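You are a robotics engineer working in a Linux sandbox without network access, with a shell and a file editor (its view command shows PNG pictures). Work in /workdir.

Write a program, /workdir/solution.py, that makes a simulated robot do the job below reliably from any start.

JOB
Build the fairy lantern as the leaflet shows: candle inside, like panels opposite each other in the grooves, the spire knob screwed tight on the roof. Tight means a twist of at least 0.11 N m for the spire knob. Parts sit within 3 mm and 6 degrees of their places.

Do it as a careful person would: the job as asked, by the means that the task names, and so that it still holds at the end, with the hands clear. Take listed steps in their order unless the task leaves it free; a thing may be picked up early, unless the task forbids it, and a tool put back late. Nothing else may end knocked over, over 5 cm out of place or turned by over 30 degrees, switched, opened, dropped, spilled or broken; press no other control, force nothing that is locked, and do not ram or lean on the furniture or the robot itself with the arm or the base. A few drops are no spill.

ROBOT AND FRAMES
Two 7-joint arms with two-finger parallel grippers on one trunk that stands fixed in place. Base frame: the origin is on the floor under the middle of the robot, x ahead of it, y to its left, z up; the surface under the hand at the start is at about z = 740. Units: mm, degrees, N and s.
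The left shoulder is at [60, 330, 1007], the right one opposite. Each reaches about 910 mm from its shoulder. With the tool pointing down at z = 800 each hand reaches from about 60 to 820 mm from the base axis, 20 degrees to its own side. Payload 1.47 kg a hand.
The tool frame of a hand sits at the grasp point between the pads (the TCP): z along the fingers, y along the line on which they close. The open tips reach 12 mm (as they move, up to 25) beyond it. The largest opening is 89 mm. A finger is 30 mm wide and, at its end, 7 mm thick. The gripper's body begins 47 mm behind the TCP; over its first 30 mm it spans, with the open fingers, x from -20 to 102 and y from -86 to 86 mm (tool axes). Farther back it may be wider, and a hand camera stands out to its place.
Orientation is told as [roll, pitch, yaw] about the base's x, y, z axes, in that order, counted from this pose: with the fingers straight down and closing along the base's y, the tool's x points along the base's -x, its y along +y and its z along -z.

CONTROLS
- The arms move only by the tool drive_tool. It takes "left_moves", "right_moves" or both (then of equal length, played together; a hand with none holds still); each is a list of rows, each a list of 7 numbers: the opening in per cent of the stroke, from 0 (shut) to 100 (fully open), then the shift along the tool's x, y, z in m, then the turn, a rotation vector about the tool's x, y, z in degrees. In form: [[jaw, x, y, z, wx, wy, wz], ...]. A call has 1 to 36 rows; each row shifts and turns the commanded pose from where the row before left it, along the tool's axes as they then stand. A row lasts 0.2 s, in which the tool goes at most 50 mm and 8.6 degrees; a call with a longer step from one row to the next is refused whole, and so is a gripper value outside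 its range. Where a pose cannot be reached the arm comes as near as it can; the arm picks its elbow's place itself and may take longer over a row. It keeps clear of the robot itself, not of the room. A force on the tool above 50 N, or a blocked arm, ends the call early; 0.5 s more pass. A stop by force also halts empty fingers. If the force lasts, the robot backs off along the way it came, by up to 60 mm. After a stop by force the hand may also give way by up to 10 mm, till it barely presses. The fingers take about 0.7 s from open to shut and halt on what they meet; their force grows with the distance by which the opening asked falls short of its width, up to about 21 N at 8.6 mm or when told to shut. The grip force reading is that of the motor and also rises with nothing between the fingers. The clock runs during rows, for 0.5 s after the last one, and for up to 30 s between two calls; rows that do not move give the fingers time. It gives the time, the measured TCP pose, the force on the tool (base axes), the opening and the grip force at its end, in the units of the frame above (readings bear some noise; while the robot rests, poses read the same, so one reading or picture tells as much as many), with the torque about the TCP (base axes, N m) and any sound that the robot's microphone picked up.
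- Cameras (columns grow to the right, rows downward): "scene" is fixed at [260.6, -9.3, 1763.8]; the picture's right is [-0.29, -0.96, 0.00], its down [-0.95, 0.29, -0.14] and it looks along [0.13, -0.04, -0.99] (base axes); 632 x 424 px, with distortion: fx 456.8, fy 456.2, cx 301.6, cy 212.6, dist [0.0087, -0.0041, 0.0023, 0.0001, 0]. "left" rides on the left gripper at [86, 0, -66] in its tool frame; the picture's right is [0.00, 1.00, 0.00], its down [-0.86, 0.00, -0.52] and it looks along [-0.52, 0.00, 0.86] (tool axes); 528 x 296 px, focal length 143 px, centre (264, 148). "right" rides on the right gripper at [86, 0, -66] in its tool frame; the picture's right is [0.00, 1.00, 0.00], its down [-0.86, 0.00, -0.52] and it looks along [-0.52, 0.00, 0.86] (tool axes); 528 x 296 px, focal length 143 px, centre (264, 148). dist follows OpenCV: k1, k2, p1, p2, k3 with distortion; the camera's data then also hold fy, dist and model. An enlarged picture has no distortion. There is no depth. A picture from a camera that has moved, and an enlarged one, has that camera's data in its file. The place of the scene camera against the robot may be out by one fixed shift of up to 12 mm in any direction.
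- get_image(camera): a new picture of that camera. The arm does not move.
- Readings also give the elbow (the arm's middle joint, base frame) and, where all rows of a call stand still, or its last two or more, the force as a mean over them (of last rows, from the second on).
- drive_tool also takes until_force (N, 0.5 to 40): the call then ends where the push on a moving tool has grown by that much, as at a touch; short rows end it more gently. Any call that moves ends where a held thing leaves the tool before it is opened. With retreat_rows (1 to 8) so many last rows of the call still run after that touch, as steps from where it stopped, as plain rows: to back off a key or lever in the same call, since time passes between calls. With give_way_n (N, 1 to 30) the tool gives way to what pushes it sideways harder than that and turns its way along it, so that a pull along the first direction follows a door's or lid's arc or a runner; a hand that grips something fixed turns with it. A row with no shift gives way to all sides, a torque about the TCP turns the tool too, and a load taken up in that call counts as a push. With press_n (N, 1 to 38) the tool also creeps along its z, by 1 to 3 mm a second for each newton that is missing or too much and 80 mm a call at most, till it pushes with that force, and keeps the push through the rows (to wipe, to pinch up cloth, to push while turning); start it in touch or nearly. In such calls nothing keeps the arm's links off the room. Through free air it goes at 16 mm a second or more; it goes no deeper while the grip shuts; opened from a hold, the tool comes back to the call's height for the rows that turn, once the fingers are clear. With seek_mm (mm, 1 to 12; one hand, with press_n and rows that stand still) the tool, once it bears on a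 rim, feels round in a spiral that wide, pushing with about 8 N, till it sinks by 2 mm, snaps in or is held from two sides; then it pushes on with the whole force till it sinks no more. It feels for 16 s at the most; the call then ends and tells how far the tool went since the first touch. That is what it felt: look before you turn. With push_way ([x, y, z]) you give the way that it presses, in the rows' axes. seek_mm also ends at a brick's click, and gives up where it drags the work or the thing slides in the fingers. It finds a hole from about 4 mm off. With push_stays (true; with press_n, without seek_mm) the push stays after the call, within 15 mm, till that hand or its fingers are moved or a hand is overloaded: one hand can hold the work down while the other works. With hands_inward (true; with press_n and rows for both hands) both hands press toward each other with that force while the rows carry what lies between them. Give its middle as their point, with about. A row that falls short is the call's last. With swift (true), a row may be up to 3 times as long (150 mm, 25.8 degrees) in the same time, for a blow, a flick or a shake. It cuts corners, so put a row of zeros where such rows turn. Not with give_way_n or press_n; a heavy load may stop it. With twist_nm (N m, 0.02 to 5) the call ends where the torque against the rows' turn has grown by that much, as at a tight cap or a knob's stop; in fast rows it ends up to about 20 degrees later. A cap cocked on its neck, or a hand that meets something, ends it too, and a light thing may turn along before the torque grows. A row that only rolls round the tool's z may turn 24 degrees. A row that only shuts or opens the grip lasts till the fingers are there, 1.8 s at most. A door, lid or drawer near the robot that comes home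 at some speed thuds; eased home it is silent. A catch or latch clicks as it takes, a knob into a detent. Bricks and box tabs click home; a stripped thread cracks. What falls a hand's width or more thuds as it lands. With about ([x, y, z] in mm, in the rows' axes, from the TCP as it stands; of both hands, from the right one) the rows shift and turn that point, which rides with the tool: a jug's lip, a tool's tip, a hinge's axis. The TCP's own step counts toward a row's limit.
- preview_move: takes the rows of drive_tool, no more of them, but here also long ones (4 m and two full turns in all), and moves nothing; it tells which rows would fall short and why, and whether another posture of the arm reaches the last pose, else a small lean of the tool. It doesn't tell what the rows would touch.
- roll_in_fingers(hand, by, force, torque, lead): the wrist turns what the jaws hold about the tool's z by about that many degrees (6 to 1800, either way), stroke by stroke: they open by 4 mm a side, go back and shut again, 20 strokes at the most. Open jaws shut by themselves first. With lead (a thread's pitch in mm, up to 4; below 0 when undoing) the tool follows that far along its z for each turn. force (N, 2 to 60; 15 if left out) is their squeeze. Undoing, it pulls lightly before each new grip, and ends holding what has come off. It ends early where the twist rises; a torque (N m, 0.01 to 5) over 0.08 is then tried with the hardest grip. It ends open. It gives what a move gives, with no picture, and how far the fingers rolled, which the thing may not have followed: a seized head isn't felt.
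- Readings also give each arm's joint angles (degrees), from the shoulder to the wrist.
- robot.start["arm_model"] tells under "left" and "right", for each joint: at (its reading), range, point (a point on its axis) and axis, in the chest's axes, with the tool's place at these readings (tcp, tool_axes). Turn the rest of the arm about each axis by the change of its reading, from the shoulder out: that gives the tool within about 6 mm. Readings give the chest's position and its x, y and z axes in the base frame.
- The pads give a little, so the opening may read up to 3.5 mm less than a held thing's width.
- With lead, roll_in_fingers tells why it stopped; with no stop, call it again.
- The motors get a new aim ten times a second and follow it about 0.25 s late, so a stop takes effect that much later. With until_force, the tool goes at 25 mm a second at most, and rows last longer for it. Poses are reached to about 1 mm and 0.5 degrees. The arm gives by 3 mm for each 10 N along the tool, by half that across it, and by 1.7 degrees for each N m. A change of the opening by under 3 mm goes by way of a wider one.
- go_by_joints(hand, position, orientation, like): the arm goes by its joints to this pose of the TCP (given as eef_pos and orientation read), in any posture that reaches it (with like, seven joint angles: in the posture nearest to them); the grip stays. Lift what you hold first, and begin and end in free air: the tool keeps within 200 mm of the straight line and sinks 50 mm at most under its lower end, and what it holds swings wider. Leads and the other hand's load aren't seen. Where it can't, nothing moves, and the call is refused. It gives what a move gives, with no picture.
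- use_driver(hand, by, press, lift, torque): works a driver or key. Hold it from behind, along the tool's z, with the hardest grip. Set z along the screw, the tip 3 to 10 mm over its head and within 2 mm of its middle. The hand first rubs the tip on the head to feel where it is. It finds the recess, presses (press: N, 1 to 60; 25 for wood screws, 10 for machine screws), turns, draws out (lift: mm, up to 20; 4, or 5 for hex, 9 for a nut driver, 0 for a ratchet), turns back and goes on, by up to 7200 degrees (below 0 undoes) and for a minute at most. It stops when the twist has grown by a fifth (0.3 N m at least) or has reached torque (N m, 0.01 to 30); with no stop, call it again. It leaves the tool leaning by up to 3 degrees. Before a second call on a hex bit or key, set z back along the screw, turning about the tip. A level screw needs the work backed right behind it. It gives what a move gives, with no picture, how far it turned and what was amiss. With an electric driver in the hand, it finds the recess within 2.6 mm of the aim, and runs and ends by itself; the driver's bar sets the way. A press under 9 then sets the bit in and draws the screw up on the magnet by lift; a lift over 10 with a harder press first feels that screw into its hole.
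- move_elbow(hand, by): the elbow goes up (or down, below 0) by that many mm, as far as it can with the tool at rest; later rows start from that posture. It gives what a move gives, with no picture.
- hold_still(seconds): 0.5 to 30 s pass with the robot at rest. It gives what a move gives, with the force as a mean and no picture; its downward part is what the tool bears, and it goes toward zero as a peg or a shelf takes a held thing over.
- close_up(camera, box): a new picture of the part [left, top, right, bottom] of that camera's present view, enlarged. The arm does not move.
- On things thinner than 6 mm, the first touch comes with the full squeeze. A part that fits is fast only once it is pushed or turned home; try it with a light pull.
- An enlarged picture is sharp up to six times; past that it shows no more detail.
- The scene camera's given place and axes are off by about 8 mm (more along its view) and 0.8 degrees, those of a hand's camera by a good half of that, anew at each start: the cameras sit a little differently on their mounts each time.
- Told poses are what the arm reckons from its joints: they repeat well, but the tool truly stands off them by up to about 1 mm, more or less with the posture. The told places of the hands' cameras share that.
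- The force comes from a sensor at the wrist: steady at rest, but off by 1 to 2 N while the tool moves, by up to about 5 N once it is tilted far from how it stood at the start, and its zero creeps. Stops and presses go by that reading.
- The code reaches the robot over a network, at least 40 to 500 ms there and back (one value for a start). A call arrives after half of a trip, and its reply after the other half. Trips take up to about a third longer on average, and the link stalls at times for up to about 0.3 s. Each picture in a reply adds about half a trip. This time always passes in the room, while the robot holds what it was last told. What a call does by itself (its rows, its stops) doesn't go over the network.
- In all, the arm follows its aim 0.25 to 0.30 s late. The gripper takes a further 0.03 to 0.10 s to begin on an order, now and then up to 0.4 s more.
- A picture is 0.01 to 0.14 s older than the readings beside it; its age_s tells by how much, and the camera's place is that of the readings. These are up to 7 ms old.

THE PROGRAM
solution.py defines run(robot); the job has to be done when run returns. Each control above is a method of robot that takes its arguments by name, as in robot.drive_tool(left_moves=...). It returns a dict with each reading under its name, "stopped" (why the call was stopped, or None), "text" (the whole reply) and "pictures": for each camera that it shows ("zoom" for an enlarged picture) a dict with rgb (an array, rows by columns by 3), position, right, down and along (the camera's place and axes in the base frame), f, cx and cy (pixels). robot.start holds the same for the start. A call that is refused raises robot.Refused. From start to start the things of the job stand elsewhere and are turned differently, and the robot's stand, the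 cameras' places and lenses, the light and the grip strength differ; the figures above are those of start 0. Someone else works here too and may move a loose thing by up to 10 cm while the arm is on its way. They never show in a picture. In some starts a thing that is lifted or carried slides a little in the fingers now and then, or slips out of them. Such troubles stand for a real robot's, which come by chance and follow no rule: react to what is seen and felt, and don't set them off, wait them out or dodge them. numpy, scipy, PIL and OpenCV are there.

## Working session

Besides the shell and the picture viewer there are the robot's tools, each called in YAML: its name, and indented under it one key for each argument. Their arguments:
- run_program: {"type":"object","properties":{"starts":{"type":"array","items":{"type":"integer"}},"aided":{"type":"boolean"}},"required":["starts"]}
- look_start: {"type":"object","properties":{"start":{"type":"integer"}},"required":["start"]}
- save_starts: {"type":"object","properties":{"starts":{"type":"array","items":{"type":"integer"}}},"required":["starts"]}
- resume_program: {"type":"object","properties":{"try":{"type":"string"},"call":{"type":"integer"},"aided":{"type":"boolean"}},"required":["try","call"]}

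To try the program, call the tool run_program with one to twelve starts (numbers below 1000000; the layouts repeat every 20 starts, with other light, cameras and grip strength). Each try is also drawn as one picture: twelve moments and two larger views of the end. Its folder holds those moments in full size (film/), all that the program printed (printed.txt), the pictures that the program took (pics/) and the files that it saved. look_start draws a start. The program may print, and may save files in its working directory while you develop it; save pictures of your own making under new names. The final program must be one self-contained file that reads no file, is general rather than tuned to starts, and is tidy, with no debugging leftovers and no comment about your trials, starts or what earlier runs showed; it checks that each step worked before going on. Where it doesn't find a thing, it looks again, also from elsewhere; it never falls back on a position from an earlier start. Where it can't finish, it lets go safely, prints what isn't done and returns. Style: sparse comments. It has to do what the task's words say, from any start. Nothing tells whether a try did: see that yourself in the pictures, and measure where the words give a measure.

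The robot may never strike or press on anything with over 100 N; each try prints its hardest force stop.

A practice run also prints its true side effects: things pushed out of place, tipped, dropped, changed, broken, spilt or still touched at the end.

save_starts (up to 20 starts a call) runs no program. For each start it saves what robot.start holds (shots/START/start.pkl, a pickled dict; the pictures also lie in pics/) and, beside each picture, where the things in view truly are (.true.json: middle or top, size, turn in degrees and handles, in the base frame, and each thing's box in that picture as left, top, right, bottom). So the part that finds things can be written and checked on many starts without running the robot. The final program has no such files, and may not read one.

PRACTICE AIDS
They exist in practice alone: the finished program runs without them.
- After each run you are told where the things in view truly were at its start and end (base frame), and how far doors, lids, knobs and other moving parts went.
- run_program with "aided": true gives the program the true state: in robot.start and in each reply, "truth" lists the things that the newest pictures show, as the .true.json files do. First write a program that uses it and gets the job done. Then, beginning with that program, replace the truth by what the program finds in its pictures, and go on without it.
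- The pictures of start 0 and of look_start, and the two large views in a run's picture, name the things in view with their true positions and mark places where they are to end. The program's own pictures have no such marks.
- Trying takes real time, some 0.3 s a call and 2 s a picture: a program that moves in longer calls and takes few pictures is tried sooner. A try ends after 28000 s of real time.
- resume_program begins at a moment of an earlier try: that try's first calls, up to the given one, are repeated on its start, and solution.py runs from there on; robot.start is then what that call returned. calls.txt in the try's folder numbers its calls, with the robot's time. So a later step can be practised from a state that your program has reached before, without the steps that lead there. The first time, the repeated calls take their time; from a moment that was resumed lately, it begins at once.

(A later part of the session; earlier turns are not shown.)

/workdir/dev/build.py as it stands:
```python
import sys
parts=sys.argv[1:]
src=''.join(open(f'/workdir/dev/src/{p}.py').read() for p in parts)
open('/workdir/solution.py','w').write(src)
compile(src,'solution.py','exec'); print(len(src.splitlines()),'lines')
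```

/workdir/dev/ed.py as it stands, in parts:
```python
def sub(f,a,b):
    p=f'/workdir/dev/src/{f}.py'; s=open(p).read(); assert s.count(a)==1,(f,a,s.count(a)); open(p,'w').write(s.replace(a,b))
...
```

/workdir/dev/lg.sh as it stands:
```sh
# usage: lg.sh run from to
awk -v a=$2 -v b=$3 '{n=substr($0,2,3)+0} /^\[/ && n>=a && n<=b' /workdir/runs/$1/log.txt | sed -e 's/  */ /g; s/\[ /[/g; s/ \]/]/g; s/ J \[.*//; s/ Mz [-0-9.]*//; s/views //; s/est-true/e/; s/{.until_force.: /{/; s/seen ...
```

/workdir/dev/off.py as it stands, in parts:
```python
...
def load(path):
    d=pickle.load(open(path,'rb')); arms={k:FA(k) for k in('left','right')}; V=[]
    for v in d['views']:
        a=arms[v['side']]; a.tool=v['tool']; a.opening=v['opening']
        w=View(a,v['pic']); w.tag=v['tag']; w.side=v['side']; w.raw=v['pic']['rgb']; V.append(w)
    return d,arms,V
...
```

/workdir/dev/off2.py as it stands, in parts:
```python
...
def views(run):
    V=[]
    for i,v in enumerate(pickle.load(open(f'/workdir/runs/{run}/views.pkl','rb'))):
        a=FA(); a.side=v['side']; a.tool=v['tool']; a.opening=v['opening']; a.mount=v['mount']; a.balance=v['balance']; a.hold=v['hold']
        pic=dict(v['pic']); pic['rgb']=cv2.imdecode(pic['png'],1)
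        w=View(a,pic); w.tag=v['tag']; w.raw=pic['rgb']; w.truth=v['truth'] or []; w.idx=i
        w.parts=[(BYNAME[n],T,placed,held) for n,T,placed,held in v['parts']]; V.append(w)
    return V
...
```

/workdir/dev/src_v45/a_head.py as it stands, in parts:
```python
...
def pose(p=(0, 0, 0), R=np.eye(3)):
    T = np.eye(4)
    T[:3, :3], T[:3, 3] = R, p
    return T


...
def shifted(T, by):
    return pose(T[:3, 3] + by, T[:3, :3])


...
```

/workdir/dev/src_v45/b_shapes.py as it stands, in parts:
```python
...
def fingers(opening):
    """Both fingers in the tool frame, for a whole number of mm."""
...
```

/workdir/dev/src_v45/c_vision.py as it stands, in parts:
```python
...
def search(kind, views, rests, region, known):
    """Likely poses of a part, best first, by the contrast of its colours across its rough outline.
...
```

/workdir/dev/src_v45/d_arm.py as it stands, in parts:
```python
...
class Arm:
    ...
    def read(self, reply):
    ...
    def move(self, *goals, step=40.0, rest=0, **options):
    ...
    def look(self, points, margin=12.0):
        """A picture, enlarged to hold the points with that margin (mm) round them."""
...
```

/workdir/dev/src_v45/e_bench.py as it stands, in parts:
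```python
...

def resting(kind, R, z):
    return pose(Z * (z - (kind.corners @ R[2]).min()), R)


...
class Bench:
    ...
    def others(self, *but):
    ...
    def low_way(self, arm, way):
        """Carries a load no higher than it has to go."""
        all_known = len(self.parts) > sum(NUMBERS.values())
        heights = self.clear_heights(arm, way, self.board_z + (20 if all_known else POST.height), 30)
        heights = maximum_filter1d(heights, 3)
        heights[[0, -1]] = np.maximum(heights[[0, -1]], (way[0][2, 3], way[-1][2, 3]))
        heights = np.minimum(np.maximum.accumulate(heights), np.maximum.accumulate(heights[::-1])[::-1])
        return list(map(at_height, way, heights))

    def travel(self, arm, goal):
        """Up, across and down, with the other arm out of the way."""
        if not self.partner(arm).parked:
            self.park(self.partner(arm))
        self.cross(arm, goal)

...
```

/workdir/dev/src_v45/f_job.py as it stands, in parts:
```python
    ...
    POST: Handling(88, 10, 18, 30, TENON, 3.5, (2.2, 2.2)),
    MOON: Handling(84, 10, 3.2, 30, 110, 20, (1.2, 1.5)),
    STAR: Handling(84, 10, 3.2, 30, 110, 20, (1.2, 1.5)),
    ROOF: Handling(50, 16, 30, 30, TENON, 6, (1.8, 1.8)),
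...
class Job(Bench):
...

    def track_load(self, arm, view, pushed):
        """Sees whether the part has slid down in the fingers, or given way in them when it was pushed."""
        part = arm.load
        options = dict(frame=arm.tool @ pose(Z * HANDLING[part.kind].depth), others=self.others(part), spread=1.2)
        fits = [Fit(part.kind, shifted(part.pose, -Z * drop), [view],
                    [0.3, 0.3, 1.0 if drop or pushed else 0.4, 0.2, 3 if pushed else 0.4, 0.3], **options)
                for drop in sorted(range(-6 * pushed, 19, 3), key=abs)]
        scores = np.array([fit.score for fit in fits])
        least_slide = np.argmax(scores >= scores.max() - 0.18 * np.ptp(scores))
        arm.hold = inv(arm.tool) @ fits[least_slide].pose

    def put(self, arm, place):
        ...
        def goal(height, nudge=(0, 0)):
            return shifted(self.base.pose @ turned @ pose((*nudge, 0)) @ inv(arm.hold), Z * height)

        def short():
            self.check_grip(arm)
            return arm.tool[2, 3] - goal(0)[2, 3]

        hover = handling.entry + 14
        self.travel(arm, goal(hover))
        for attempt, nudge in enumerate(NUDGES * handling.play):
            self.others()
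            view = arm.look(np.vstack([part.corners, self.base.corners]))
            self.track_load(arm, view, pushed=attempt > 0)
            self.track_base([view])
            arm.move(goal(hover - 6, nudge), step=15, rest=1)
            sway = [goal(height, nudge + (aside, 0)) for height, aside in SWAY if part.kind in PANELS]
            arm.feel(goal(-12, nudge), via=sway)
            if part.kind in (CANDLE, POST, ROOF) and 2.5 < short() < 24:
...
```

resume_program:
  try: "046_start1128"
  call: 270
  aided: true

```text
start 1128: the program ran to its end; ended at 570 s after 4 calls; force stops 0; side effects: fl panel1 is still touched; picture: runs/047_start1128/film.png
truly, at the start (base frame, mm): electric candle middle [558.0, 73.0, 777.0], turned 99.0 degrees; grooved post middle [330.0, 195.0, 813.0], turned -90.0 degrees; grooved post middle [400.0, 195.0, 813.0], turned -90.0 degrees; grooved post middle [470.0, 195.0, 813.0], turned -90.0 degrees; grooved post middle [540.0, 195.0, 813.0], turned -90.0 degrees; moon panel middle [327.0, 297.0, 803.0], turned -90.0 degrees; star panel middle [397.0, 297.0, 803.0], turned -90.0 degrees; moon panel middle [537.0, 297.0, 803.0], turned -90.0 degrees; star panel middle [467.0, 297.0, 803.0], turned -90.0 degrees; lantern roof middle [348.0, -236.0, 785.0], turned 152.0 degrees; spire knob middle [576.0, -51.0, 770.0], turned 95.0 degrees; lantern base middle [445.0, 35.0, 761.0], turned -90.0 degrees; lantern project board middle [435.0, 35.0, 754.0], turned -90.0 degrees; purple t-shirt middle [625.0, 544.0, 775.0], its own corners (two of the hem, then the upper outer ends) [[668.0, 544.0, 745.0], [625.0, 560.0, 745.0], [576.0, 624.0, 745.0], [636.0, 438.0, 747.0]], the middle of its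 top edge [575.0, 519.0, 745.0], 20% lying open; shirt basket middle [620.0, 540.0, 765.0], turned -90.0 degrees; lantern leaflet middle [714.0, -61.0, 873.0], turned -88.0 degrees
truly, at the end (base frame, mm): electric candle middle [446.0, 35.0, 791.0], turned -111.0 degrees; grooved post middle [395.0, 78.0, 822.0], turned 0.0 degrees; grooved post middle [488.0, 78.0, 821.0], turned -90.0 degrees; grooved post middle [397.0, -8.0, 822.0], turned 0.0 degrees; grooved post middle [488.0, -8.0, 821.0], turned 90.0 degrees; moon panel middle [488.0, 35.0, 820.0], turned -89.0 degrees; star panel middle [427.0, 79.0, 920.0], turned 0.0 degrees; moon panel middle [396.0, 36.0, 820.0], turned 91.0 degrees; star panel middle [444.0, -8.0, 820.0], turned 0.0 degrees; lantern roof middle [348.0, -236.0, 785.0], turned 152.0 degrees; spire knob middle [576.0, -51.0, 770.0], turned 96.0 degrees; lantern base middle [445.0, 35.0, 761.0], turned -90.0 degrees; lantern project board middle [435.0, 35.0, 754.0], turned -90.0 degrees; lantern leaflet middle [714.0, -61.0, 873.0], turned -88.0 degrees; green t-shirt middle [615.0, -474.0, 775.0], its own corners (two of the hem, then the upper outer ends) [[572.0, -474.0, 745.0], [615.0, -490.0, 745.0], [664.0, -554.0, 745.0], [604.0, -368.0, 747.0]], the middle of its top edge [665.0, -449.0, 745.0], 20% lying open; shirt basket middle [620.0, -470.0, 765.0], turned -90.0 degrees
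 1301.9]}
{'name': 'grooved post', 'centre': [395.0, 78.0, 822.0], 'size': [18.0, 18.0, 120.0], 'yaw': 0.0, 'tilt': 7, 'foot_top_z': [761.0, 882.0]}
{'name': 'grooved post', 'centre': [488.0, 78.0, 821.0], 'size': [18.0, 18.0, 120.0], 'yaw': -90.0, 'tilt': 0, 'foot_top_z': [761.0, 881.0]}
{'name': 'grooved post', 'centre': [397.0, -8.0, 822.0], 'size': [18.0, 18.0, 120.0], 'yaw': 0.0, 'tilt': 6, 'foot_top_z': [761.0, 882.0]}
{'name': 'grooved post', 'centre': [488.0, -8.0, 821.0], 'size': [18.0, 18.0, 120.0], 'yaw': 90.0, 'tilt': 0, 'foot_top_z': [761.0, 881.0]}
{'name': 'moon panel', 'centre': [488.0, 35.0, 820.0], 'size': [75.0, 3.0, 99.0], 'yaw': -89.0, 'tilt': 0, 'foot_top_z': [771.0, 870.0]}
{'name': 'star panel', 'centre': [427.0, 79.0, 920.0], 'size': [75.0, 3.0, 99.0], 'yaw': 0.0, 'tilt': 23, 'foot_top_z': [860.0, 980.0]}
{'name': 'moon panel', 'centre': [396.0, 36.0, 820.0], 'size': [75.0, 3.0, 99.0], 'yaw': 91.0, 'tilt': 6, 'foot_top_z': [771.0, 870.0]}
{'name': 'star panel', 'centre': [444.0, -8.0, 820.0], 'size': [75.0, 3.0, 99.0], 'yaw': 0.0, 'tilt': 0, 'foot_top_z': [771.0, 870.0]}
{'name': 'lantern base', 'centre': [445.0, 35.0, 761.0], 'size': [130.0, 130.0, 20.0], 'yaw': -90.0, 'tilt': 0, 'foot_top_z': [751.0, 771.0]}
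{'name': 'grooved post', 'centre': [395.0, 78.0, 822.0], 'size': [18.0, 18.0, 120.0], 'yaw': 0.0, 'tilt': 7, 'foot_top_z': [761.0, 882.0]}
{'name': 'grooved post', 'centre': [488.0, 78.0, 821.0], 'size': [18.0, 18.0, 120.0], 'yaw': -90.0, 'tilt': 0, 'foot_top_z': [761.0, 881.0]}
{'name': 'grooved post', 'centre': [397.0, -8.0, 822.0], 'size': [18.0, 18.0, 120.0], 'yaw': 0.0, 'tilt': 6, 'foot_top_z': [761.0, 882.0]}
{'name': 'grooved post', 'centre': [488.0, -8.0, 821.0], 'size': [18.0, 18.0, 120.0], 'yaw': 90.0, 'tilt': 0, 'foot_top_z': [761.0, 881.0]}
{'name': 'moon panel', 'centre': [488.0, 35.0, 820.0], 'size': [75.0, 3.0, 99.0], 'yaw': -89.0, 'tilt': 0, 'foot_top_z': [771.0, 870.0]}
{'name': 'star panel', 'centre': [427.0, 79.0, 920.0], 'size': [75.0, 3.0, 99.0], 'yaw': 0.0, 'tilt': 23, 'foot_top_z': [860.0, 980.0]}
{'name': 'moon panel', 'centre': [396.0, 36.0, 820.0], 'size': [75.0, 3.0, 99.0], 'yaw': 91.0, 'tilt': 6, 'foot_top_z': [771.0, 870.0]}
{'name': 'star panel', 'centre': [444.0, -8.0, 820.0], 'size': [75.0, 3.0, 99.0], 'yaw': 0.0, 'tilt': 0, 'foot_top_z': [771.0, 870.0]}
{'name': 'lantern base', 'centre': [445.0, 35.0, 761.0], 'size': [130.0, 130.0, 20.0], 'yaw': -90.0, 'tilt': 0, 'foot_top_z': [751.0, 771.0]}
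```

```bash
cd /workdir; cat > solution.py <<'E'
def run(robot):
    r = robot.get_image(camera="left")
    print(r["left_eef_pos"], r["left_orientation"], r["left_opening"], r["left_wrist_force"])
    for t in r.get("truth", []):
        if any(w in t["name"] for w in ("star", "post")):
            print(t["name"], t["centre"], t["yaw"], t["tilt"], t["foot_top_z"])
E
```

```text
(no output)
```

resume_program:
  try: "046_start1128"
  call: 269
  aided: true

```text
start 1128: the program crashed; ended at 561 s after 1 calls; force stops 0; side effects: fl panel1 is still touched; picture: runs/048_start1128/film.png
truly, at the start (base frame, mm): electric candle middle [558.0, 73.0, 777.0], turned 99.0 degrees; grooved post middle [330.0, 195.0, 813.0], turned -90.0 degrees; grooved post middle [400.0, 195.0, 813.0], turned -90.0 degrees; grooved post middle [470.0, 195.0, 813.0], turned -90.0 degrees; grooved post middle [540.0, 195.0, 813.0], turned -90.0 degrees; moon panel middle [327.0, 297.0, 803.0], turned -90.0 degrees; star panel middle [397.0, 297.0, 803.0], turned -90.0 degrees; moon panel middle [537.0, 297.0, 803.0], turned -90.0 degrees; star panel middle [467.0, 297.0, 803.0], turned -90.0 degrees; lantern roof middle [348.0, -236.0, 785.0], turned 152.0 degrees; spire knob middle [576.0, -51.0, 770.0], turned 95.0 degrees; lantern base middle [445.0, 35.0, 761.0], turned -90.0 degrees; lantern project board middle [435.0, 35.0, 754.0], turned -90.0 degrees; purple t-shirt middle [625.0, 544.0, 775.0], its own corners (two of the hem, then the upper outer ends) [[668.0, 544.0, 745.0], [625.0, 560.0, 745.0], [576.0, 624.0, 745.0], [636.0, 438.0, 747.0]], the middle of its top edge [575.0, 519.0, 745.0], 20% lying open; shirt basket middle [620.0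, 540.0, 765.0], turned -90.0 degrees; lantern leaflet middle [714.0, -61.0, 873.0], turned -88.0 degrees
truly, at the end (base frame, mm): electric candle middle [446.0, 35.0, 791.0], turned -111.0 degrees; grooved post middle [402.0, 78.0, 821.0], turned 0.0 degrees; grooved post middle [488.0, 78.0, 821.0], turned -90.0 degrees; grooved post middle [402.0, -8.0, 821.0], turned 0.0 degrees; grooved post middle [488.0, -8.0, 821.0], turned 90.0 degrees; moon panel middle [488.0, 35.0, 820.0], turned -89.0 degrees; star panel middle [396.0, 296.0, 812.0], turned -90.0 degrees; moon panel middle [402.0, 36.0, 820.0], turned 89.0 degrees; star panel middle [444.0, -8.0, 820.0], turned 0.0 degrees; lantern roof middle [348.0, -236.0, 785.0], turned 152.0 degrees; spire knob middle [576.0, -51.0, 770.0], turned 96.0 degrees; lantern project board middle [435.0, 35.0, 754.0], turned -90.0 degrees; lantern base middle [445.0, 35.0, 761.0], turned -90.0 degrees; green t-shirt middle [615.0, -474.0, 775.0], its own corners (two of the hem, then the upper outer ends) [[572.0, -474.0, 745.0], [615.0, -490.0, 745.0], [664.0, -554.0, 745.0], [604.0, -368.0, 747.0]], the middle of its top edge [665.0, -449.0, 745.0], 20% lying open; purple t-shirt middle [625.0, 544.0, 775.0], its own corners (two of the hem, then the upper outer ends) [[668.0, 544.0, 745.0], [625.0, 560.0, 745.0], [576.0, 624.0, 745.0], [636.0, 438.0, 747.0]], the middle of its top edge [575.0, 519.0, 745.0], 20% lying open; shirt basket middle [620.0, 540.0, 765.0], turned -90.0 degrees
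Traceback (most recent call last):
  File "solution.py", line 3, in run
    print(r["left_eef_pos"], r["left_orientation"], r["left_opening"], r["left_wrist_force"])
          ~^^^^^^^^^^^^^^^^
KeyError: 'left_eef_pos'
```

```bash
cd /workdir; cat > /tmp/a.py <<'E'
import glob,re,collections
for f in sorted(glob.glob('runs/0[2-4]*/log.txt')):
    cur=None; first=True; out=[]; rec=None
    for l in open(f):
        m=re.search(r'\] plan (\S+)',l)
        if m: cur=m.group(1)
        if '] seize' in l: first=True
        m=re.search(r'track_load slid (\S+)',l)
        if m:
            s=float(m.group(1))
            if first: rec=[cur,s,0]; first=False
            rec[2]+=1
        m=re.search(r'put dz (\S+)',l)
        if m and rec:
            if rec[1]>2 or rec[2]>1: out.append(f"{rec[0]} s{rec[1]:.0f} x{rec[2]} dz{float(m.group(1)):.0f}")
            rec=None
    if out: print(f.split('/')[1], '; '.join(out))
E
python3 /tmp/a.py
```

```text
024_start502 post s3 x1 dz-2; moon s18 x1 dz1; roof s11 x1 dz0
024_start509 moon s15 x1 dz9
027_start519 moon s6 x1 dz1; star s3 x1 dz2
033_start400 spire s6 x1 dz4
037_start603 post s3 x1 dz2; moon s9 x2 dz9
037_start616 candle s3 x1 dz3; star s3 x1 dz-0
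038_start708 moon s-0 x2 dz-0; star s6 x1 dz0
038_start711 post s3 x1 dz-0
038_start714 post s3 x1 dz-0; moon s12 x2 dz2; moon s12 x2 dz3; roof s3 x1 dz0
038_start718 star s3 x1 dz-2
041_start1001 moon s3 x1 dz-4
041_start1003 moon s0 x2 dz-0
041_start1004 post s6 x1 dz0; moon s6 x1 dz-1
041_start1005 star s12 x1 dz2; roof s4 x1 dz0
042_start1011 star s6 x1 dz-6
042_start1013 post s2 x1 dz-1; moon s0 x2 dz5; star s9 x1 dz1
042_start1014 moon s0 x2 dz5; star s3 x1 dz2
042_start1018 post s5 x1 dz-1; moon s3 x1 dz2
042_start1019 post s3 x1 dz-2; post s2 x1 dz120
044_start1013 post s3 x1 dz-1; moon s3 x1 dz-0
046_start1121 post s-0 x2 dz-0
046_start1122 moon s6 x1 dz0; moon s3 x2 dz4
046_start1125 candle s4 x1 dz0; moon s6 x1 dz-1
046_start1127 post s3 x1 dz0; post s3 x1 dz1; star s3 x1 dz2
046_start1128 star s-0 x4 dz18; star s18 x3 dz-8; moon s6 x1 dz-1
046_start1139 post s0 x2 dz0
```

```bash
cd /workdir; cat > solution.py <<'E'
def run(robot):
    r = robot.drive_tool(left_moves=[[0, 0, 0, 0, 0, 0, 0]])
    print(r["left_eef_pos"], r["left_orientation"], r["left_opening"], r["left_wrist_force"])
    r = robot.get_image(camera="left")
    for t in r.get("truth", []):
        if any(w in t["name"] for w in ("star",)):
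            print(t["name"], t["centre"], t["yaw"], t["tilt"], t["foot_top_z"])
E
sh dev/lg.sh 046_start1128 222 238 190
```

```text
[224 461] fit base [62, 63] sc 0.80 [77 84] moved [-0 0.5 0 0 -0 0.1] [446.1 35.3 761] lean 0.0 yaw 0.1 
[224 461] fit moon [62, 63] sc 0.85 [81 89] moved [0.3 -0.1 0 0.1 -0.3 -0] [488.9 35.3 820.5] lean 0.3 yaw 0.1 
[224 461] fit moon [62, 63] sc 0.85 [83 89] moved [0.3 -0.2 0.2 0.2 -0.3 -0] [488.9 35.2 820.7] lean 0.4 yaw 0.1 
[224 461] inspect ok 
[224 461] plan star cost 10.2 left at [467.1 297.4 803.8] pitch 0 w 3 -> [0 -42.5 20] 
[228 472] fit star [64, 65] sc 0.83 [85 86] moved [0.3 0.1 -0.2 0.5 -1.5 0] [467.4 297.4 803.6] lean 4.2 yaw 0.0 
[228 472] plan star cost 11.3 left at [467.4 297.4 803.6] pitch 0 w 3 -> [0 -42.5 20] 
[230 476] fit star [64, 65, 66] sc 0.85 [85 86 86] moved [-0 0 -0.1 0 -0.1 -0] [467.4 297.5 803.5] lean 4.3 yaw 0.0 
[233 482] seize left tcp [464.3 297.6 847.6] yaw 90 tip [-0 -4.3] w 3.0 F [0.5 0.1 -0.2]
[236 489] track_load slid -0.0 [446.2 -7.2 944.7] lean 0.1 yaw 90.1 
[236 489] fit base [67] sc 0.73 [73] moved [0.2 -0.2 0.4 0 0 -0] [446.3 35.1 761.3] lean 0.0 yaw 0.1 
[238 496] drive 30 {6.0} STOPPED left tcp [446.4 -8.2 908.8] yaw 180 tip [0.1 0.1] w 3.0 F [0.1 0.1 -1.4]
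```

resume_program:
  try: "046_start1128"
  call: 236
  aided: true

```text
start 1128: the program ran to its end; ended at 491 s after 2 calls; force stops 0; side effects: fl panel3 is still touched; picture: runs/049_start1128/film.png
truly, at the start (base frame, mm): electric candle middle [558.0, 73.0, 777.0], turned 99.0 degrees; grooved post middle [330.0, 195.0, 813.0], turned -90.0 degrees; grooved post middle [400.0, 195.0, 813.0], turned -90.0 degrees; grooved post middle [470.0, 195.0, 813.0], turned -90.0 degrees; grooved post middle [540.0, 195.0, 813.0], turned -90.0 degrees; moon panel middle [327.0, 297.0, 803.0], turned -90.0 degrees; star panel middle [397.0, 297.0, 803.0], turned -90.0 degrees; moon panel middle [537.0, 297.0, 803.0], turned -90.0 degrees; star panel middle [467.0, 297.0, 803.0], turned -90.0 degrees; lantern roof middle [348.0, -236.0, 785.0], turned 152.0 degrees; spire knob middle [576.0, -51.0, 770.0], turned 95.0 degrees; lantern base middle [445.0, 35.0, 761.0], turned -90.0 degrees; lantern project board middle [435.0, 35.0, 754.0], turned -90.0 degrees; purple t-shirt middle [625.0, 544.0, 775.0], its own corners (two of the hem, then the upper outer ends) [[668.0, 544.0, 745.0], [625.0, 560.0, 745.0], [576.0, 624.0, 745.0], [636.0, 438.0, 747.0]], the middle of its top edge [575.0, 519.0, 745.0], 20% lying open; shirt basket middle [620.0, 540.0, 765.0], turned -90.0 degrees; lantern leaflet middle [714.0, -61.0, 873.0], turned -88.0 degrees
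truly, at the end (base frame, mm): electric candle middle [446.0, 35.0, 791.0], turned -111.0 degrees; grooved post middle [402.0, 78.0, 821.0], turned 0.0 degrees; grooved post middle [488.0, 78.0, 821.0], turned -90.0 degrees; grooved post middle [401.0, -8.0, 821.0], turned -3.0 degrees; grooved post middle [490.0, -8.0, 821.0], turned 91.0 degrees; moon panel middle [489.0, 34.0, 820.0], turned -89.0 degrees; star panel middle [397.0, 297.0, 803.0], turned -90.0 degrees; moon panel middle [402.0, 36.0, 820.0], turned 90.0 degrees; star panel middle [446.0, -4.0, 918.0], turned 0.0 degrees; lantern roof middle [348.0, -236.0, 785.0], turned 152.0 degrees; spire knob middle [576.0, -51.0, 770.0], turned 96.0 degrees; lantern base middle [445.0, 35.0, 761.0], turned -90.0 degrees; lantern project board middle [435.0, 35.0, 754.0], turned -90.0 degrees; lantern leaflet middle [714.0, -61.0, 873.0], turned -88.0 degrees; green t-shirt middle [615.0, -474.0, 775.0], its own corners (two of the hem, then the upper outer ends) [[572.0, -474.0, 745.0], [615.0, -490.0, 745.0], [664.0, -554.0, 745.0], [604.0, -368.0, 747.0]], the middle of its top edge [665.0, -449.0, 745.0], 20% lying open; shirt basket middle [620.0, -470.0, 765.0], turned -90.0 degrees
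[446.2, -7.0, 989.0] [0.0, 0.0, -180.0] 3.0 [0.3, -0.2, -0.5]
star panel [397.0, 297.0, 803.0] -90.0 4 [754.0, 853.0]
star panel [446.0, -4.0, 918.0] 0.0 4 [868.0, 968.0]
```

```bash
cd /workdir; sh dev/mk.sh z_debug; cat dev/src/c_vision.py | sed -n 1,190p
```

```text
1750 lines


# ---------------------------------------------------------------- vision

# Middle and spread of log(red / green) and log(blue / green), with the board as neutral.
COLOURS = {
    "green": (-0.02, -0.48, 0.045, 0.12),
    "purple": (0.39, 0.45, 0.10, 0.18),
    "amber": (0.32, -0.82, 0.06, 0.16),
    "tile": (0.35, -0.24, 0.04, 0.06),
    "cream": (0.10, -0.18, 0.025, 0.045),
    "brown": (0.20, -0.13, 0.035, 0.04),
    "wood": (0.21, -0.31, 0.03, 0.055),
    "grey": (0.01, -0.01, 0.03, 0.05),
}
LOOKALIKES = {POST: (POST, ROOF), MOON: (MOON,), STAR: (STAR, KNOB), KNOB: (STAR,)}


def sample(image, pixels):
    flat = pixels.reshape(-1, 2).astype(np.float32)
    grid = np.resize(flat, (len(flat) // 1024 + 1, 1024, 2))
    values = cv2.remap(image, grid, None, cv2.INTER_LINEAR, borderMode=cv2.BORDER_REPLICATE)
    return values.reshape(-1, *image.shape[2:])[:len(flat)].reshape(*pixels.shape[:-1], *image.shape[2:])


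class View:
    """A hand camera's picture, placed by the tool's pose and the arm's present calibration."""

    def __init__(self, arm, picture):
        self.arm, self.tool, self.fingers = arm, arm.tool, fingers(round(arm.opening))
        self.f, self.centre = picture["f"], np.array([picture["cx"], picture["cy"]]) - 0.5
        self.rgb = cv2.GaussianBlur(picture["rgb"].astype(np.float32), (0, 0), 0.7)
        self.size = np.array(self.rgb.shape[1::-1])
        self.maps = {}

    @property
    def pose(self):
        return self.tool @ self.arm.mount

    def project(self, points):
        seen = carry(inv(self.pose), points)
        return seen[..., :2] / np.maximum(seen[..., 2:], 1) * self.f + self.centre

    def shows(self, points, others=()):
        """Whether the points are in the picture and hidden neither by the fingers nor by the others."""
        pixels = self.project(points)
        clear = ((pixels > 3) & (pixels < self.size - 4)).all(-1)
        for shape, T in [(self.fingers, self.tool), *others]:
            clear[clear] = ~shape.blocks(carry(inv(T), self.pose[:3, 3]), carry(inv(T), points[clear]))
        return clear

    def chroma(self):
        logs = np.log(self.rgb * self.arm.balance.astype(np.float32) + 5)
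        return logs[..., 0] - logs[..., 1], logs[..., 2] - logs[..., 1]

    def map(self, colours):
        """For each pixel, how likely it has one of the colours."""
        key = colours, tuple(self.arm.balance)
        if key not in self.maps:
            u, v = self.chroma()
            likes = {name: (1 + (((u - a) / da) ** 2 + ((v - b) / db) ** 2) / 6) ** -4
                     for name, (a, b, da, db) in COLOURS.items()}
            likes["cream"] *= np.clip((self.rgb[..., 0] - 45) / 40, 0, 1) ** 2
            likes["glare"] = 5 * np.clip((self.rgb[..., 0] - 238) / 12, 0, 1) * np.clip((u - v - 0.03) / 0.04, 0, 1)
            self.maps[key] = sum(likes[name] for name in colours) / (sum(likes.values()) + 0.003)
        return self.maps[key]

    def signs(self, kind):
        """For each pixel, how much it looks like the kind. A post is told from the base by its dark grooves."""
        if kind is not POST:
            return self.map(kind.main_colours)
        size = 1 + 2 * int(np.ceil(3.5 * self.f / (self.pose[2, 3] - TABLE_Z)))
        closed = cv2.morphologyEx(self.rgb[..., 1], cv2.MORPH_CLOSE, np.ones((size, size)))
        dark = cv2.dilate((closed - self.rgb[..., 1]) / (closed + 8), np.ones((size, size)))
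        return self.map(kind.main_colours) * np.clip(dark / 0.3 - 0.2, 0, 1)


class Edges:
    """A part's expected edges in a view, with the picture's edges found across each of them."""

    def __init__(self, kind, T, view, spread, others, sunk):
        eye = carry(inv(T), view.pose[:3, 3])
        sight, across, faces = kind.edges_from(eye)
        keep = (faces == 1) | ((faces == 2) & kind.is_crease & (kind.is_mark | (spread < 1.5)))
        keep &= kind.point[:, 2] >= sunk
        near = kind.point + 0.1 * across - 0.6 * sight
        keep[keep] = ~kind.blocks(eye, near[keep])
        keep[keep] = view.shows(carry(T, near[keep]), others)
        point, across, sight = kind.point[keep], across[keep], sight[keep]
        self.view, self.point, self.across = view, carry(T, point), across @ T[:3, :3].T
        self.outer = ~kind.blocks(eye, point + across + 300 * sight) | kind.is_mark[keep]
        pixel = view.project(self.point)
        way = view.project(self.point + 0.1 * self.across) * 10 - pixel * 10
        scale = norm(way)[:, None]
        self.length = kind.length[keep] * norm(np.cross(kind.tangent[keep], sight))
        self.weight = self.length * np.where(self.outer, 1, 0.3) / (8 + 20 / scale[:, 0] ** 2)
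        self.spread = np.maximum(spread, 0.7 / scale)
        step = np.maximum(self.spread / 3.5, 0.6 / scale)
        offsets = np.arange(-12, 13) * step

        def along(image, at):
            return sample(image, pixel[:, None] + at[..., None] * way[:, None])

        profile = along(view.rgb, offsets)
        slope = norm(profile[:, 2:] - profile[:, :-2])
        before, here, after = slope[:, :-2], slope[:, 1:-1], slope[:, 2:]
        peak = (here > before) & (here >= after)
        self.offset = offsets[:, 2:-2] + step * peak * (after - before) / np.maximum(
            2 * (2 * here - before - after), 1e-6)
        contrast = here / (norm(profile[:, 2:-2]) + 40) * np.maximum(1, 1 / (step * scale))
        gap = np.maximum(1.2 * step, 2 / scale)
        inside = along(view.map(kind.colours), self.offset - gap)
        outside = along(view.map(kind.colours), self.offset + gap) * ~kind.is_mark[keep, None]
        self.merit = (peak * contrast ** 2 / (contrast ** 2 + 0.08 ** 2) * (0.03 + inside)
                      * (1 - 0.8 * outside * self.outer[:, None]))

    def match(self, moved):
        """How sure each sample is of an edge, and that edge's offset, once the samples have moved so far."""
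        share = self.merit * np.exp(-0.5 * ((self.offset - moved[:, None]) / self.spread) ** 2)
        total = share.sum(1)
        return total / (total + 0.1), (share * self.offset).sum(1) / (total + 1e-9)

    def slopes(self, frame):
        """How the samples move across their edges with a shift and a turn along the frame's axes."""
        arm, across = carry(inv(frame), self.point), self.across @ frame[:3, :3]
        return np.c_[across, np.radians(np.cross(arm, across))]


class Fit:
    """Fits a part's pose to the edges in some views.

    The pose may leave the guess by about `freedom` (mm and degrees, along the frame's axes); the search
    begins `begin` away from it. The lowest `sunk` mm of the part are taken as hidden. `riders` are the kinds
    and places of parts that move with it. With `calibrate`, the camera's mount is fitted too. `score` is the
    share of the outline that was found, `seen` its length.
    """

    def __init__(self, kind, guess, views, freedom, frame=None, others=(), sunk=0.0, riders=(),
                 begin=np.zeros(6), spread=5.0, calibrate=False):
        frame = guess @ pose(kind.middle) if frame is None else frame
        stiffness = np.r_[freedom, [5, 5, 5, 0.35, 0.35, 0.35] if calibrate else [1e-4] * 6] ** -2.0
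        stiffness[5] *= 1 if kind.symmetry else 1e6
        state, mount = np.r_[begin, np.zeros(6)], views[0].arm.mount

        def placed():
            return frame @ pose(state[:3], rot(state[3:6])) @ inv(frame) @ guess

        for spread in np.geomspace(spread, 0.35, 2 + round(2 * np.log(spread / 0.35))):
            group = [(kind, placed())] + [(rider, placed() @ place) for rider, place in riders]
            found = [Edges(*member, view, spread, [*others, *group[:k], *group[k + 1:]], sunk)
                     for view in views for k, member in enumerate(group)]
            slopes = [np.c_[e.slopes(frame @ pose(state[:3])), -e.slopes(e.view.pose)] for e in found]
            change = np.zeros(12)
            for _ in range(5):
                matrix, vector = np.diag(stiffness), -stiffness * state
                for edges, J in zip(found, slopes):
                    sure, offset = edges.match(J @ change)
                    weighted = J.T * (sure * edges.weight / max(1, spread) ** 2)
                    matrix, vector = matrix + weighted @ J, vector + weighted @ offset
                change = np.linalg.solve(matrix, vector)
            turn = rotvec(rot(change[3:6]) @ rot(state[3:6]))
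            state += change
            state[3:6] = turn
            if calibrate:
                views[0].arm.mount = mount @ pose(state[6:9], rot(state[9:]))
        self.guess, self.pose, self.moved = guess, placed(), state[:6]
        matched, outline = [], []
        for edges, J in zip(found, slopes):
            edges.spread = np.maximum(edges.spread, 0.6)
            matched.append(edges.match(J @ change)[0] @ (edges.length * edges.outer))
            outline.append(edges.length @ edges.outer)
        matched, outline = np.reshape([matched, outline], (2, len(views), -1)).sum(2)
        self.scores, self.seen = matched / (outline + 3), sum(outline)
        self.score = sum(matched) / (self.seen + 15)


KICKS = np.array([(1, 0, 0, 0, 1, 1), (0, 1, 0, -1, 0, -1), (0, 0, 1, 1, -1, 0)])


def best_fit(kind, guesses, views, freedom, **options):
    """The best fit from several guesses, shaken to get off edges that only look right."""
    best = max((Fit(kind, guess, views, freedom, **options) for guess in guesses), key=lambda fit: fit.score)
    options["spread"] = 1.4
    for kick in np.r_[KICKS, -KICKS] * np.minimum(freedom, 2.0):
        trial = Fit(kind, best.guess, views, freedom, begin=best.moved + kick, **options)
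        if trial.score > best.score + 0.01:
            best = trial
    return best
```

```bash
cd /workdir; cat > /tmp/a.py <<'E'
exec(open('dev/off2.py').read())
import re
def cases(run):
    out=[];first=True;cur=None
    L=open(f'runs/{run}/log.txt').read().split('\n')
    for i,l in enumerate(L):
        m=re.search(r'\] plan (\S+)',l)
        if m: cur=m.group(1)
        if '] seize' in l: first=True
        m=re.search(r'track_load slid (\S+)',l)
        if m and first:
            first=False; s=float(m.group(1))
            idx=int(re.search(r'views \[(\d+)',L[i+1]).group(1))
            z=[float(re.search(r'tcp \[\s*\S+\s+\S+\s+([0-9.]+)',k).group(1)) for k in L[i:i+40] if 'put dz' in k][:1]
            out.append((cur,idx,s,z))
    return out
for run in ('046_start1128','046_start1122','042_start1013','042_start1014','041_start1005','038_start714','037_start603'):
    V=views(run)
    for cur,idx,s,z in cases(run):
        if cur not in('moon','star'): continue
        v=V[idx]; (k,T),=[(k,T) for k,T,pl,h in v.parts if h]; others=[(k,T) for k,T,pl,h in v.parts if not h]
        drops=list(range(0,40,3))
        sc=[Fit(k,shifted(T,-Z*d),[v],[0.3,0.3,1.0 if d else .4,0.2,0.4,0.3],frame=v.arm.tool@pose(Z*10),others=others,spread=1.2).score for d in drops]
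        print(run[4:],idx,cur,'est',s,'true~',[round(q-865.3) for q in z],(np.array(sc)*100).astype(int))
E
python3 /tmp/a.py
```

```text
start1128 55 moon est 0.0 true~ [0] [78 77 75 72 70 68 67 69 69 69 69 68 65 64]
start1128 61 moon est -0.0 true~ [0] [79 76 73 70 69 68 66 66 65 66 66 67 66 65]
start1128 67 star est -0.0 true~ [27] [40 40 39 39 40 39 41 43 45 48 46 45 43 43]
start1128 76 star est 18.0 true~ [1] [36 37 37 37 38 39 42 44 44 44 43 44 43 44]
start1128 87 star est -0.0 true~ [] [51 50 48 45 42 39 39 38 38 38 37 35 30 29]
start1128 107 star est 0.0 true~ [-10] [68 65 62 61 58 56 54 54 54 54 52 52 54 55]
start1128 170 moon est 6.1 true~ [6] [71 73 78 77 76 73 71 70 67 69 68 69 69 68]
start1128 178 moon est 0.0 true~ [-1] [79 78 74 68 64 63 62 63 63 64 63 60 60 62]
start1128 195 star est -0.0 true~ [0] [76 74 72 69 67 65 64 64 63 64 64 66 66 64]
start1128 206 star est 0.0 true~ [] [53 50 47 45 43 41 40 39 36 34 33 33 32 32]
start1128 215 star est 0.0 true~ [] [63 60 56 54 51 48 45 45 42 41 41 39 36 37]
start1122 55 moon est 6.0 true~ [6] [76 78 80 78 76 74 72 72 71 69 68 66 66 60]
start1122 61 moon est 3.0 true~ [7] [74 76 78 76 74 70 67 66 65 64 63 63 59 58]
start1122 68 star est -0.0 true~ [1] [80 78 75 73 71 68 65 66 65 64 64 63 58 57]
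start1122 74 star est -0.0 true~ [1] [81 78 74 72 69 67 66 63 62 61 60 59 54 52]
start1013 55 moon est 0.0 true~ [4] [79 78 74 72 70 69 67 67 68 67 68 67 67 62]
start1013 62 moon est -0.0 true~ [-1] [80 78 75 73 72 70 68 69 68 69 67 68 67 62]
start1013 68 star est 9.0 true~ [10] [72 73 76 79 79 77 74 73 71 70 70 69 68 63]
start1013 74 star est 18.0 true~ [0] [67 68 67 68 69 71 73 74 77 77 75 75 74 69]
start1013 81 star est 0.0 true~ [0] [79 77 72 69 67 65 64 63 62 61 62 61 52 51]
start1014 55 moon est 0.0 true~ [0] [79 78 75 70 67 66 64 64 64 63 63 58 59 59]
start1014 61 moon est 0.0 true~ [8] [77 78 76 72 69 67 65 67 67 67 67 60 59 59]
start1014 68 star est 0.0 true~ [0] [76 76 70 67 64 63 62 64 63 64 63 61 57 57]
start1014 74 star est 3.1 true~ [6] [74 77 76 75 72 68 66 66 65 65 64 57 56 56]
start1005 60 moon est -0.0 true~ [0] [76 71 66 63 62 60 59 58 58 57 56 57 54 55]
start1005 66 moon est -0.0 true~ [0] [76 69 66 63 61 60 59 60 59 58 59 59 58 58]
start1005 72 star est 12.0 true~ [14] [67 69 71 73 75 74 69 67 64 63 63 62 62 58]
start1005 78 star est -0.0 true~ [0] [74 69 65 62 59 58 57 57 57 57 57 56 55 56]
start714 63 moon est 12.1 true~ [17] [68 70 72 73 77 78 78 75 75 74 74 72 69 66]
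start714 70 moon est 12.1 true~ [18] [68 70 71 73 75 76 75 75 74 74 73 71 68 66]
start714 89 star est 0.0 true~ [-1] [75 77 74 71 68 64 62 61 61 61 61 54 53 53]
start714 97 star est 0.0 true~ [0] [74 75 74 72 69 66 64 63 63 62 63 63 56 55]
start603 55 moon est 9.0 true~ [30] [61 62 62 63 63 63 63 65 66 67 67 70 69 68]
start603 62 moon est 0.0 true~ [0] [77 75 73 71 69 68 66 67 64 64 61 61 62 61]
start603 68 star est -0.0 true~ [0] [76 73 72 68 66 63 58 60 58 57 57 55 54 53]
start603 74 star est -0.0 true~ [0] [78 76 74 71 68 67 63 62 61 60 59 58 57 56]
```

```bash
cd /workdir; cat dev/ed.py dev/src/z_cont.py dev/src/z_resume.py dev/mk.sh; cat > /tmp/e.py <<'E'
exec(open('dev/ed.py').read())
sub('e_bench', '''def resting(kind, R, z):''', '''def leeway(kind):
    """Extra room under a carried part: a panel may slide far down in the fingers."""
    return 28 * (kind in PANELS)


def resting(kind, R, z):''')
sub('e_bench', '''        heights = maximum_filter1d(heights, 3)
''', '''        heights = maximum_filter1d(heights, 3) + leeway(arm.load.kind)
''')
sub('f_job', '''    MOON: Handling(84, 10, 3.2, 30, 110, 20, (1.2, 1.5)),
    STAR: Handling(84, 10, 3.2, 30, 110, 20, (1.2, 1.5)),''', '''    MOON: Handling(72, 10, 3.2, 30, 110, 20, (1.2, 1.5)),
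    STAR: Handling(72, 10, 3.2, 30, 110, 20, (1.2, 1.5)),''')
sub('f_job', '''    def track_load(self, arm, view, pushed):''', '''    def track_load(self, arm, view, pushed=False):''')
sub('f_job', '''range(-6 * pushed, 19, 3)''', '''range(-6 * pushed, 19 + leeway(part.kind), 3)''')
sub('f_job', '''        self.travel(arm, goal(hover))
''', '''        self.travel(arm, goal(hover + leeway(part.kind)))
        if leeway(part.kind):
            self.others()
            self.track_load(arm, arm.look(part.corners))
            arm.move(goal(hover), step=15, rest=2)
''')
E
python3 /tmp/e.py; grep -n "leeway" dev/src/*.py
```

```text
def sub(f,a,b):
    p=f'/workdir/dev/src/{f}.py'; s=open(p).read(); assert s.count(a)==1,(f,a,s.count(a)); open(p,'w').write(s.replace(a,b))
def between(f,a,b,new):
    """replace from a up to (not including) b"""
    p=f'/workdir/dev/src/{f}.py'; s=open(p).read(); i=s.index(a); j=s.index(b,i+1) if b else len(s); open(p,'w').write(s[:i]+new+s[j:])

def _run(robot):
    name, idx, *lost = open('/workdir/dev/cont.txt').read().split()
    J = restore(robot, name, int(idx)); J.explore = lambda: None
    for n in lost:
        p = min((p for p in J.parts if p.kind.name.startswith(n) and p.place is None), key=lambda p: p.middle[2])
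        J.find_again(p, [J.base.pose @ q for q in STEPS[p.kind]]); log('NOTE dropped in', J.dropped_in(p))
    try: J.build(); print('The lantern is built.')
    except (Trouble, robot.Refused) as t: print('Stopped', t)
    J.finish()


# ================================================================ RESUME HELPERS
BYNAME = {k.name: k for k in (BASE, POST, MOON, STAR, CANDLE, KNOB, ROOF)}
def restore(robot, run_name, idx):
    """A Job as it stood at view idx of an earlier run."""
    first = pickle.load(open(f"/workdir/shots/{int(run_name.split('start')[1]) % 20}/start.pkl", 'rb'))
    robot.start = dict(first, **{k: v for k, v in robot.start.items() if k != 'pictures'})
    D = pickle.load(open(f'/workdir/runs/{run_name}/views.pkl', 'rb')); J = Job(robot); d = D[idx]
    J.parts = [Part(BYNAME[n], T) for n, T, placed, held in d['parts']]; J.base = J.parts[0]; J.board_z = 751.0
    for arm in J.arms:
        last = [v for v in D[:idx + 1] if v['side'] == arm.side][-1]; arm.mount, arm.balance = last['mount'], last['balance']
        arm.parked = arm.off(J.parking(arm)) < 20
    for p, (n, T, placed, held) in zip(J.parts, d['parts']):
        if placed: p.place = min(STEPS[p.kind], key=lambda q: norm((J.base.pose @ q)[:3, 3] - T[:3, 3]))
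        if held:
            arm = J.arms[d['side'] == 'right']; arm.load, arm.hold, arm.width, arm.jaw = p, d['hold'], arm.opening, 0
    V = []
    for v in D[:6]:
        arm = J.arms[v['side'] == 'right']; keep = arm.tool, arm.opening; arm.tool, arm.opening = v['tool'], v['opening']
        w = View.__new__(View); _vi(w, arm, dict(v['pic'], rgb=cv2.imdecode(v['pic']['png'], 1))); V.append(w); arm.tool, arm.opening = keep
    J.board = find_board(V, J.base.pose); J.fixtures.append(J.board)
    import glob; D = pickle.load(open(min(glob.glob('/workdir/runs/*_' + run_name.split('_')[1] + '/views.pkl')), 'rb'))
    keep = J.parts; J.parts = [Part(BYNAME[n], T) for n, T, _, _ in D[min(i for i, v in enumerate(D) if len(v['parts']) > 3)]['parts']]
    J.fixtures += J.racks(); J.parts = keep
    for k, p in enumerate(J.parts):
        held = [i for i, v in enumerate(D) if len(v['parts']) > k and v['parts'][k][3]]
        if held: p.origins = [D[held[0] - 1]['parts'][k][1]]
    return J
cd /workdir; python3 dev/build.py a_head b_shapes c_vision d_arm e_bench f_job $@
dev/src/e_bench.py:45:def leeway(kind):
dev/src/e_bench.py:143:        heights = maximum_filter1d(heights, 3) + leeway(arm.load.kind)
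dev/src/f_job.py:341:                for drop in sorted(range(-6 * pushed, 19 + leeway(part.kind), 3), key=abs)]
dev/src/f_job.py:364:        self.travel(arm, goal(hover + leeway(part.kind)))
dev/src/f_job.py:365:        if leeway(part.kind):
```

```bash
cd /workdir; sh dev/mk.sh z_debug z_resume z_cont; echo "046_start1128 63" > dev/cont.txt; sh dev/lg.sh 046_start1128 676 874 170 | grep -v "fit base" | awk '!/track_load|drive 30/ || (NR%3==0)'
```

```text
1798 lines
[680 1600] put dz 0.3 right tcp [487.8 29 864.7] yaw 89 tip [-0 -0.2] w 3.0 F [-0.2 -0.1 0.6]
[686 1610] fit moon [179, 180] sc 0.86 [89 86] moved [0.6 -0 -0.2 0 -0 0.2] [487.6 29.5 820.9] lean 0.0 yaw -1.3 
[686 1610] fit moon [179, 180] sc 0.85 [88 86] moved [0.5 0.1 -0.7 0.1 -0 0.2] [487.6 29.6 820.3] lean 0.1 yaw -1.3 
[686 1610] inspect ok 
[686 1610] plan star cost 9.0 left at [401.4 296.9 821.6] pitch 0 w 3 -> [0 -42.5 20] 
[692 1624] fit star [181, 182] sc 0.44 [44 46] moved [-1.9 -5.7 1.5 -0.9 -3.3 0.2] [403.4 302.7 823.2] lean 3.5 yaw -179.9 
[692 1624] TROUBLE in examine : a star is not where it was
[713 1678] find_again [365.9 294.7 768.6] lean 90.1 yaw -2.7 cpu 55.6
[713 1678] plan star cost 8.6 left at [470.7 297.5 806.3] pitch 0 w 3 -> [0 -42.5 20] 
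[719 1721] fit star [192, 193] sc 0.84 [86 87] moved [4.6 1.2 -3.2 0.1 6.5 -0.1] [475.3 298.7 803] lean 6.5 yaw 0.0 
[719 1721] plan star cost 12.3 left at [475.3 298.7 803] pitch 0 w 3 -> [0 -42.5 20] 
[721 1725] fit star [192, 193, 194] sc 0.84 [86 87 83] moved [-0.1 0 -0.1 -0 -0 -0.1] [475.1 298.7 803] lean 6.5 yaw -0.1 
[724 1731] seize left tcp [480.1 298.5 847.9] yaw 90 tip [0.1 6.5] w 3.0 F [0.2 -0.2 0.1]
[729 1746] put dz -0.8 left tcp [444.8 -11.5 865.5] yaw 179 tip [0.1 -0.1] w 3.0 F [0.2 0 0.6]
[738 1758] fit star [196, 197] sc 0.72 [80 61] moved [-0.5 0 0 -0 0.7 0.1] [444.4 -12.3 821.3] lean 0.7 yaw 88.7 
[738 1758] fit star [196, 197] sc 0.71 [80 57] moved [-0.6 0.4 0.2 -0.2 0.9 0.2] [444 -12.4 821.6] lean 0.9 yaw 88.8 
[738 1758] inspect ok 
[738 1758] plan star cost 124.3 right at [365.9 294.7 768.6] pitch 90 w 75 relay -> [0 42.5 20] 
[747 1780] fit star [198, 199] sc 0.47 [59 33] moved [-1.1 0.4 -0.9 0.3 -0.3 0.8] [365.5 293.8 769.6] lean 89.8 yaw 7.8 
[747 1780] TROUBLE in examine : a star is not where it was
[757 1798] find_again [400.6 303.8 795] lean 0.9 yaw -0.7 cpu 15.8
[757 1798] plan star cost 14.4 left at [400.6 303.8 795] pitch 0 w 3 -> [0 42.5 20] 
[761 1821] fit star [203, 204] sc 0.70 [76 68] moved [0.6 0.6 -1 -0.3 -0.9 0.8] [401.2 304.4 793.9] lean 0.2 yaw 0.1 
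[761 1821] plan star cost 14.2 left at [401.2 304.4 793.9] pitch 0 w 3 -> [0 42.5 20] 
[763 1825] fit star [203, 204, 205] sc 0.75 [76 68 84] moved [0 -0 0.1 -0 -0.2 -0] [401.2 304.4 794.1] lean 0.4 yaw 0.1 
[766 1831] seize left tcp [400.8 304.3 838.6] yaw 90 tip [-0.2 -0.5] w 3.0 F [0.5 -0.5 -0.1]
[773 1844] track_load slid 0.0 [446.3 76.5 945.2] lean 0.3 yaw 88.6 
[779 1856] drive 30 {6.0} STOPPED left tcp [447.2 77.1 947.6] yaw 178 tip [0 0.2] w 3.0 F [0.4 -0.6 0.1]
[785 1865] track_load slid 0.0 [447.9 74.9 945.4] lean 0.3 yaw 88.7 
[791 1877] drive 30 {6.0} STOPPED left tcp [449.7 74.8 945] yaw 179 tip [-0.1 0.2] w 3.0 F [0.4 -0.3 0.1]
[792 1880] TROUBLE in put : a star does not go into its place
[794 1887] drive 10 {4} left tcp [401.2 297.4 841.3] yaw 90 tip [0.7 0.1] w 3.0 F [0.6 -0.5 0]
[796 1890] plan star cost 29.9 left at [400.8 297.5 796.7] pitch 15 w 3 -> [0 42.5 20] 
[800 1896] fit star [212, 213] sc 0.64 [72 60] moved [2.3 2.7 -10 -9.1 4.7 1.1] [403.1 300.1 786.7] lean 10.4 yaw 0.5 
[800 1896] plan star cost 34.0 left at [403.1 300.1 786.7] pitch 15 w 3 -> [0 42.5 20] 
[802 1901] fit star [212, 213, 214] sc 0.73 [72 63 87] moved [0.1 -0.2 -0.3 -1.4 -0.1 -0.1] [403.2 299.9 786.4] lean 11.6 yaw 0.4 
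[805 1906] seize left tcp [406.5 310.5 829.2] yaw 91 tip [-25.7 4.4] w 3.0 F [-2.1 -0.6 1.1]
[810 1918] drive 30 {6.0} STOPPED left tcp [445.1 75.6 949.3] yaw 179 tip [-0.4 -15.6] w 3.0 F [0.5 -0.7 0.3]
[816 1927] track_load slid 0.0 [446.8 76.7 945.2] lean 0.1 yaw 88.2 
[822 1939] drive 30 {6.0} STOPPED left tcp [444.9 73.9 947.3] yaw 179 tip [-0.7 -15] w 3.0 F [0.4 -0.3 0.6]
[828 1948] track_load slid 0.0 [444.7 75.8 944.9] lean 0.2 yaw 88.4 
[831 1955] TROUBLE in put : a star does not go into its place
[833 1963] drive 10 {4} left tcp [401.8 300.5 841.3] yaw 90 tip [-14 0.5] w 3.0 F [0.4 -0.2 0.4]
[835 1966] plan star cost 30.9 right at [401.1 298.1 796.9] pitch 15 w 3 -> [0 42.5 20] 
[843 1984] fit star [221, 222] sc 0.43 [55 34] moved [3.8 3.7 0.2 4.5 2.6 6.3] [404.9 301.8 797.1] lean 5.4 yaw 6.4 
[843 1984] TROUBLE in examine : a star is not where it was
[867 2039] find_again [533.6 317.2 800] lean 93.4 yaw -179.8 cpu 40.0
[867 2039] plan star cost 104.1 right at [533.6 317.2 800] pitch -115 w 3 relay -> [0 42.5 20] 
[874 2082] fit star [232, 233] sc 0.21 [30 13] moved [0 3.1 -8.1 -3.1 -0.3 0.2] [532.7 309.2 803.5] lean 90.3 yaw 179.9 
[874 2082] TROUBLE in examine : a star is not where it was
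```

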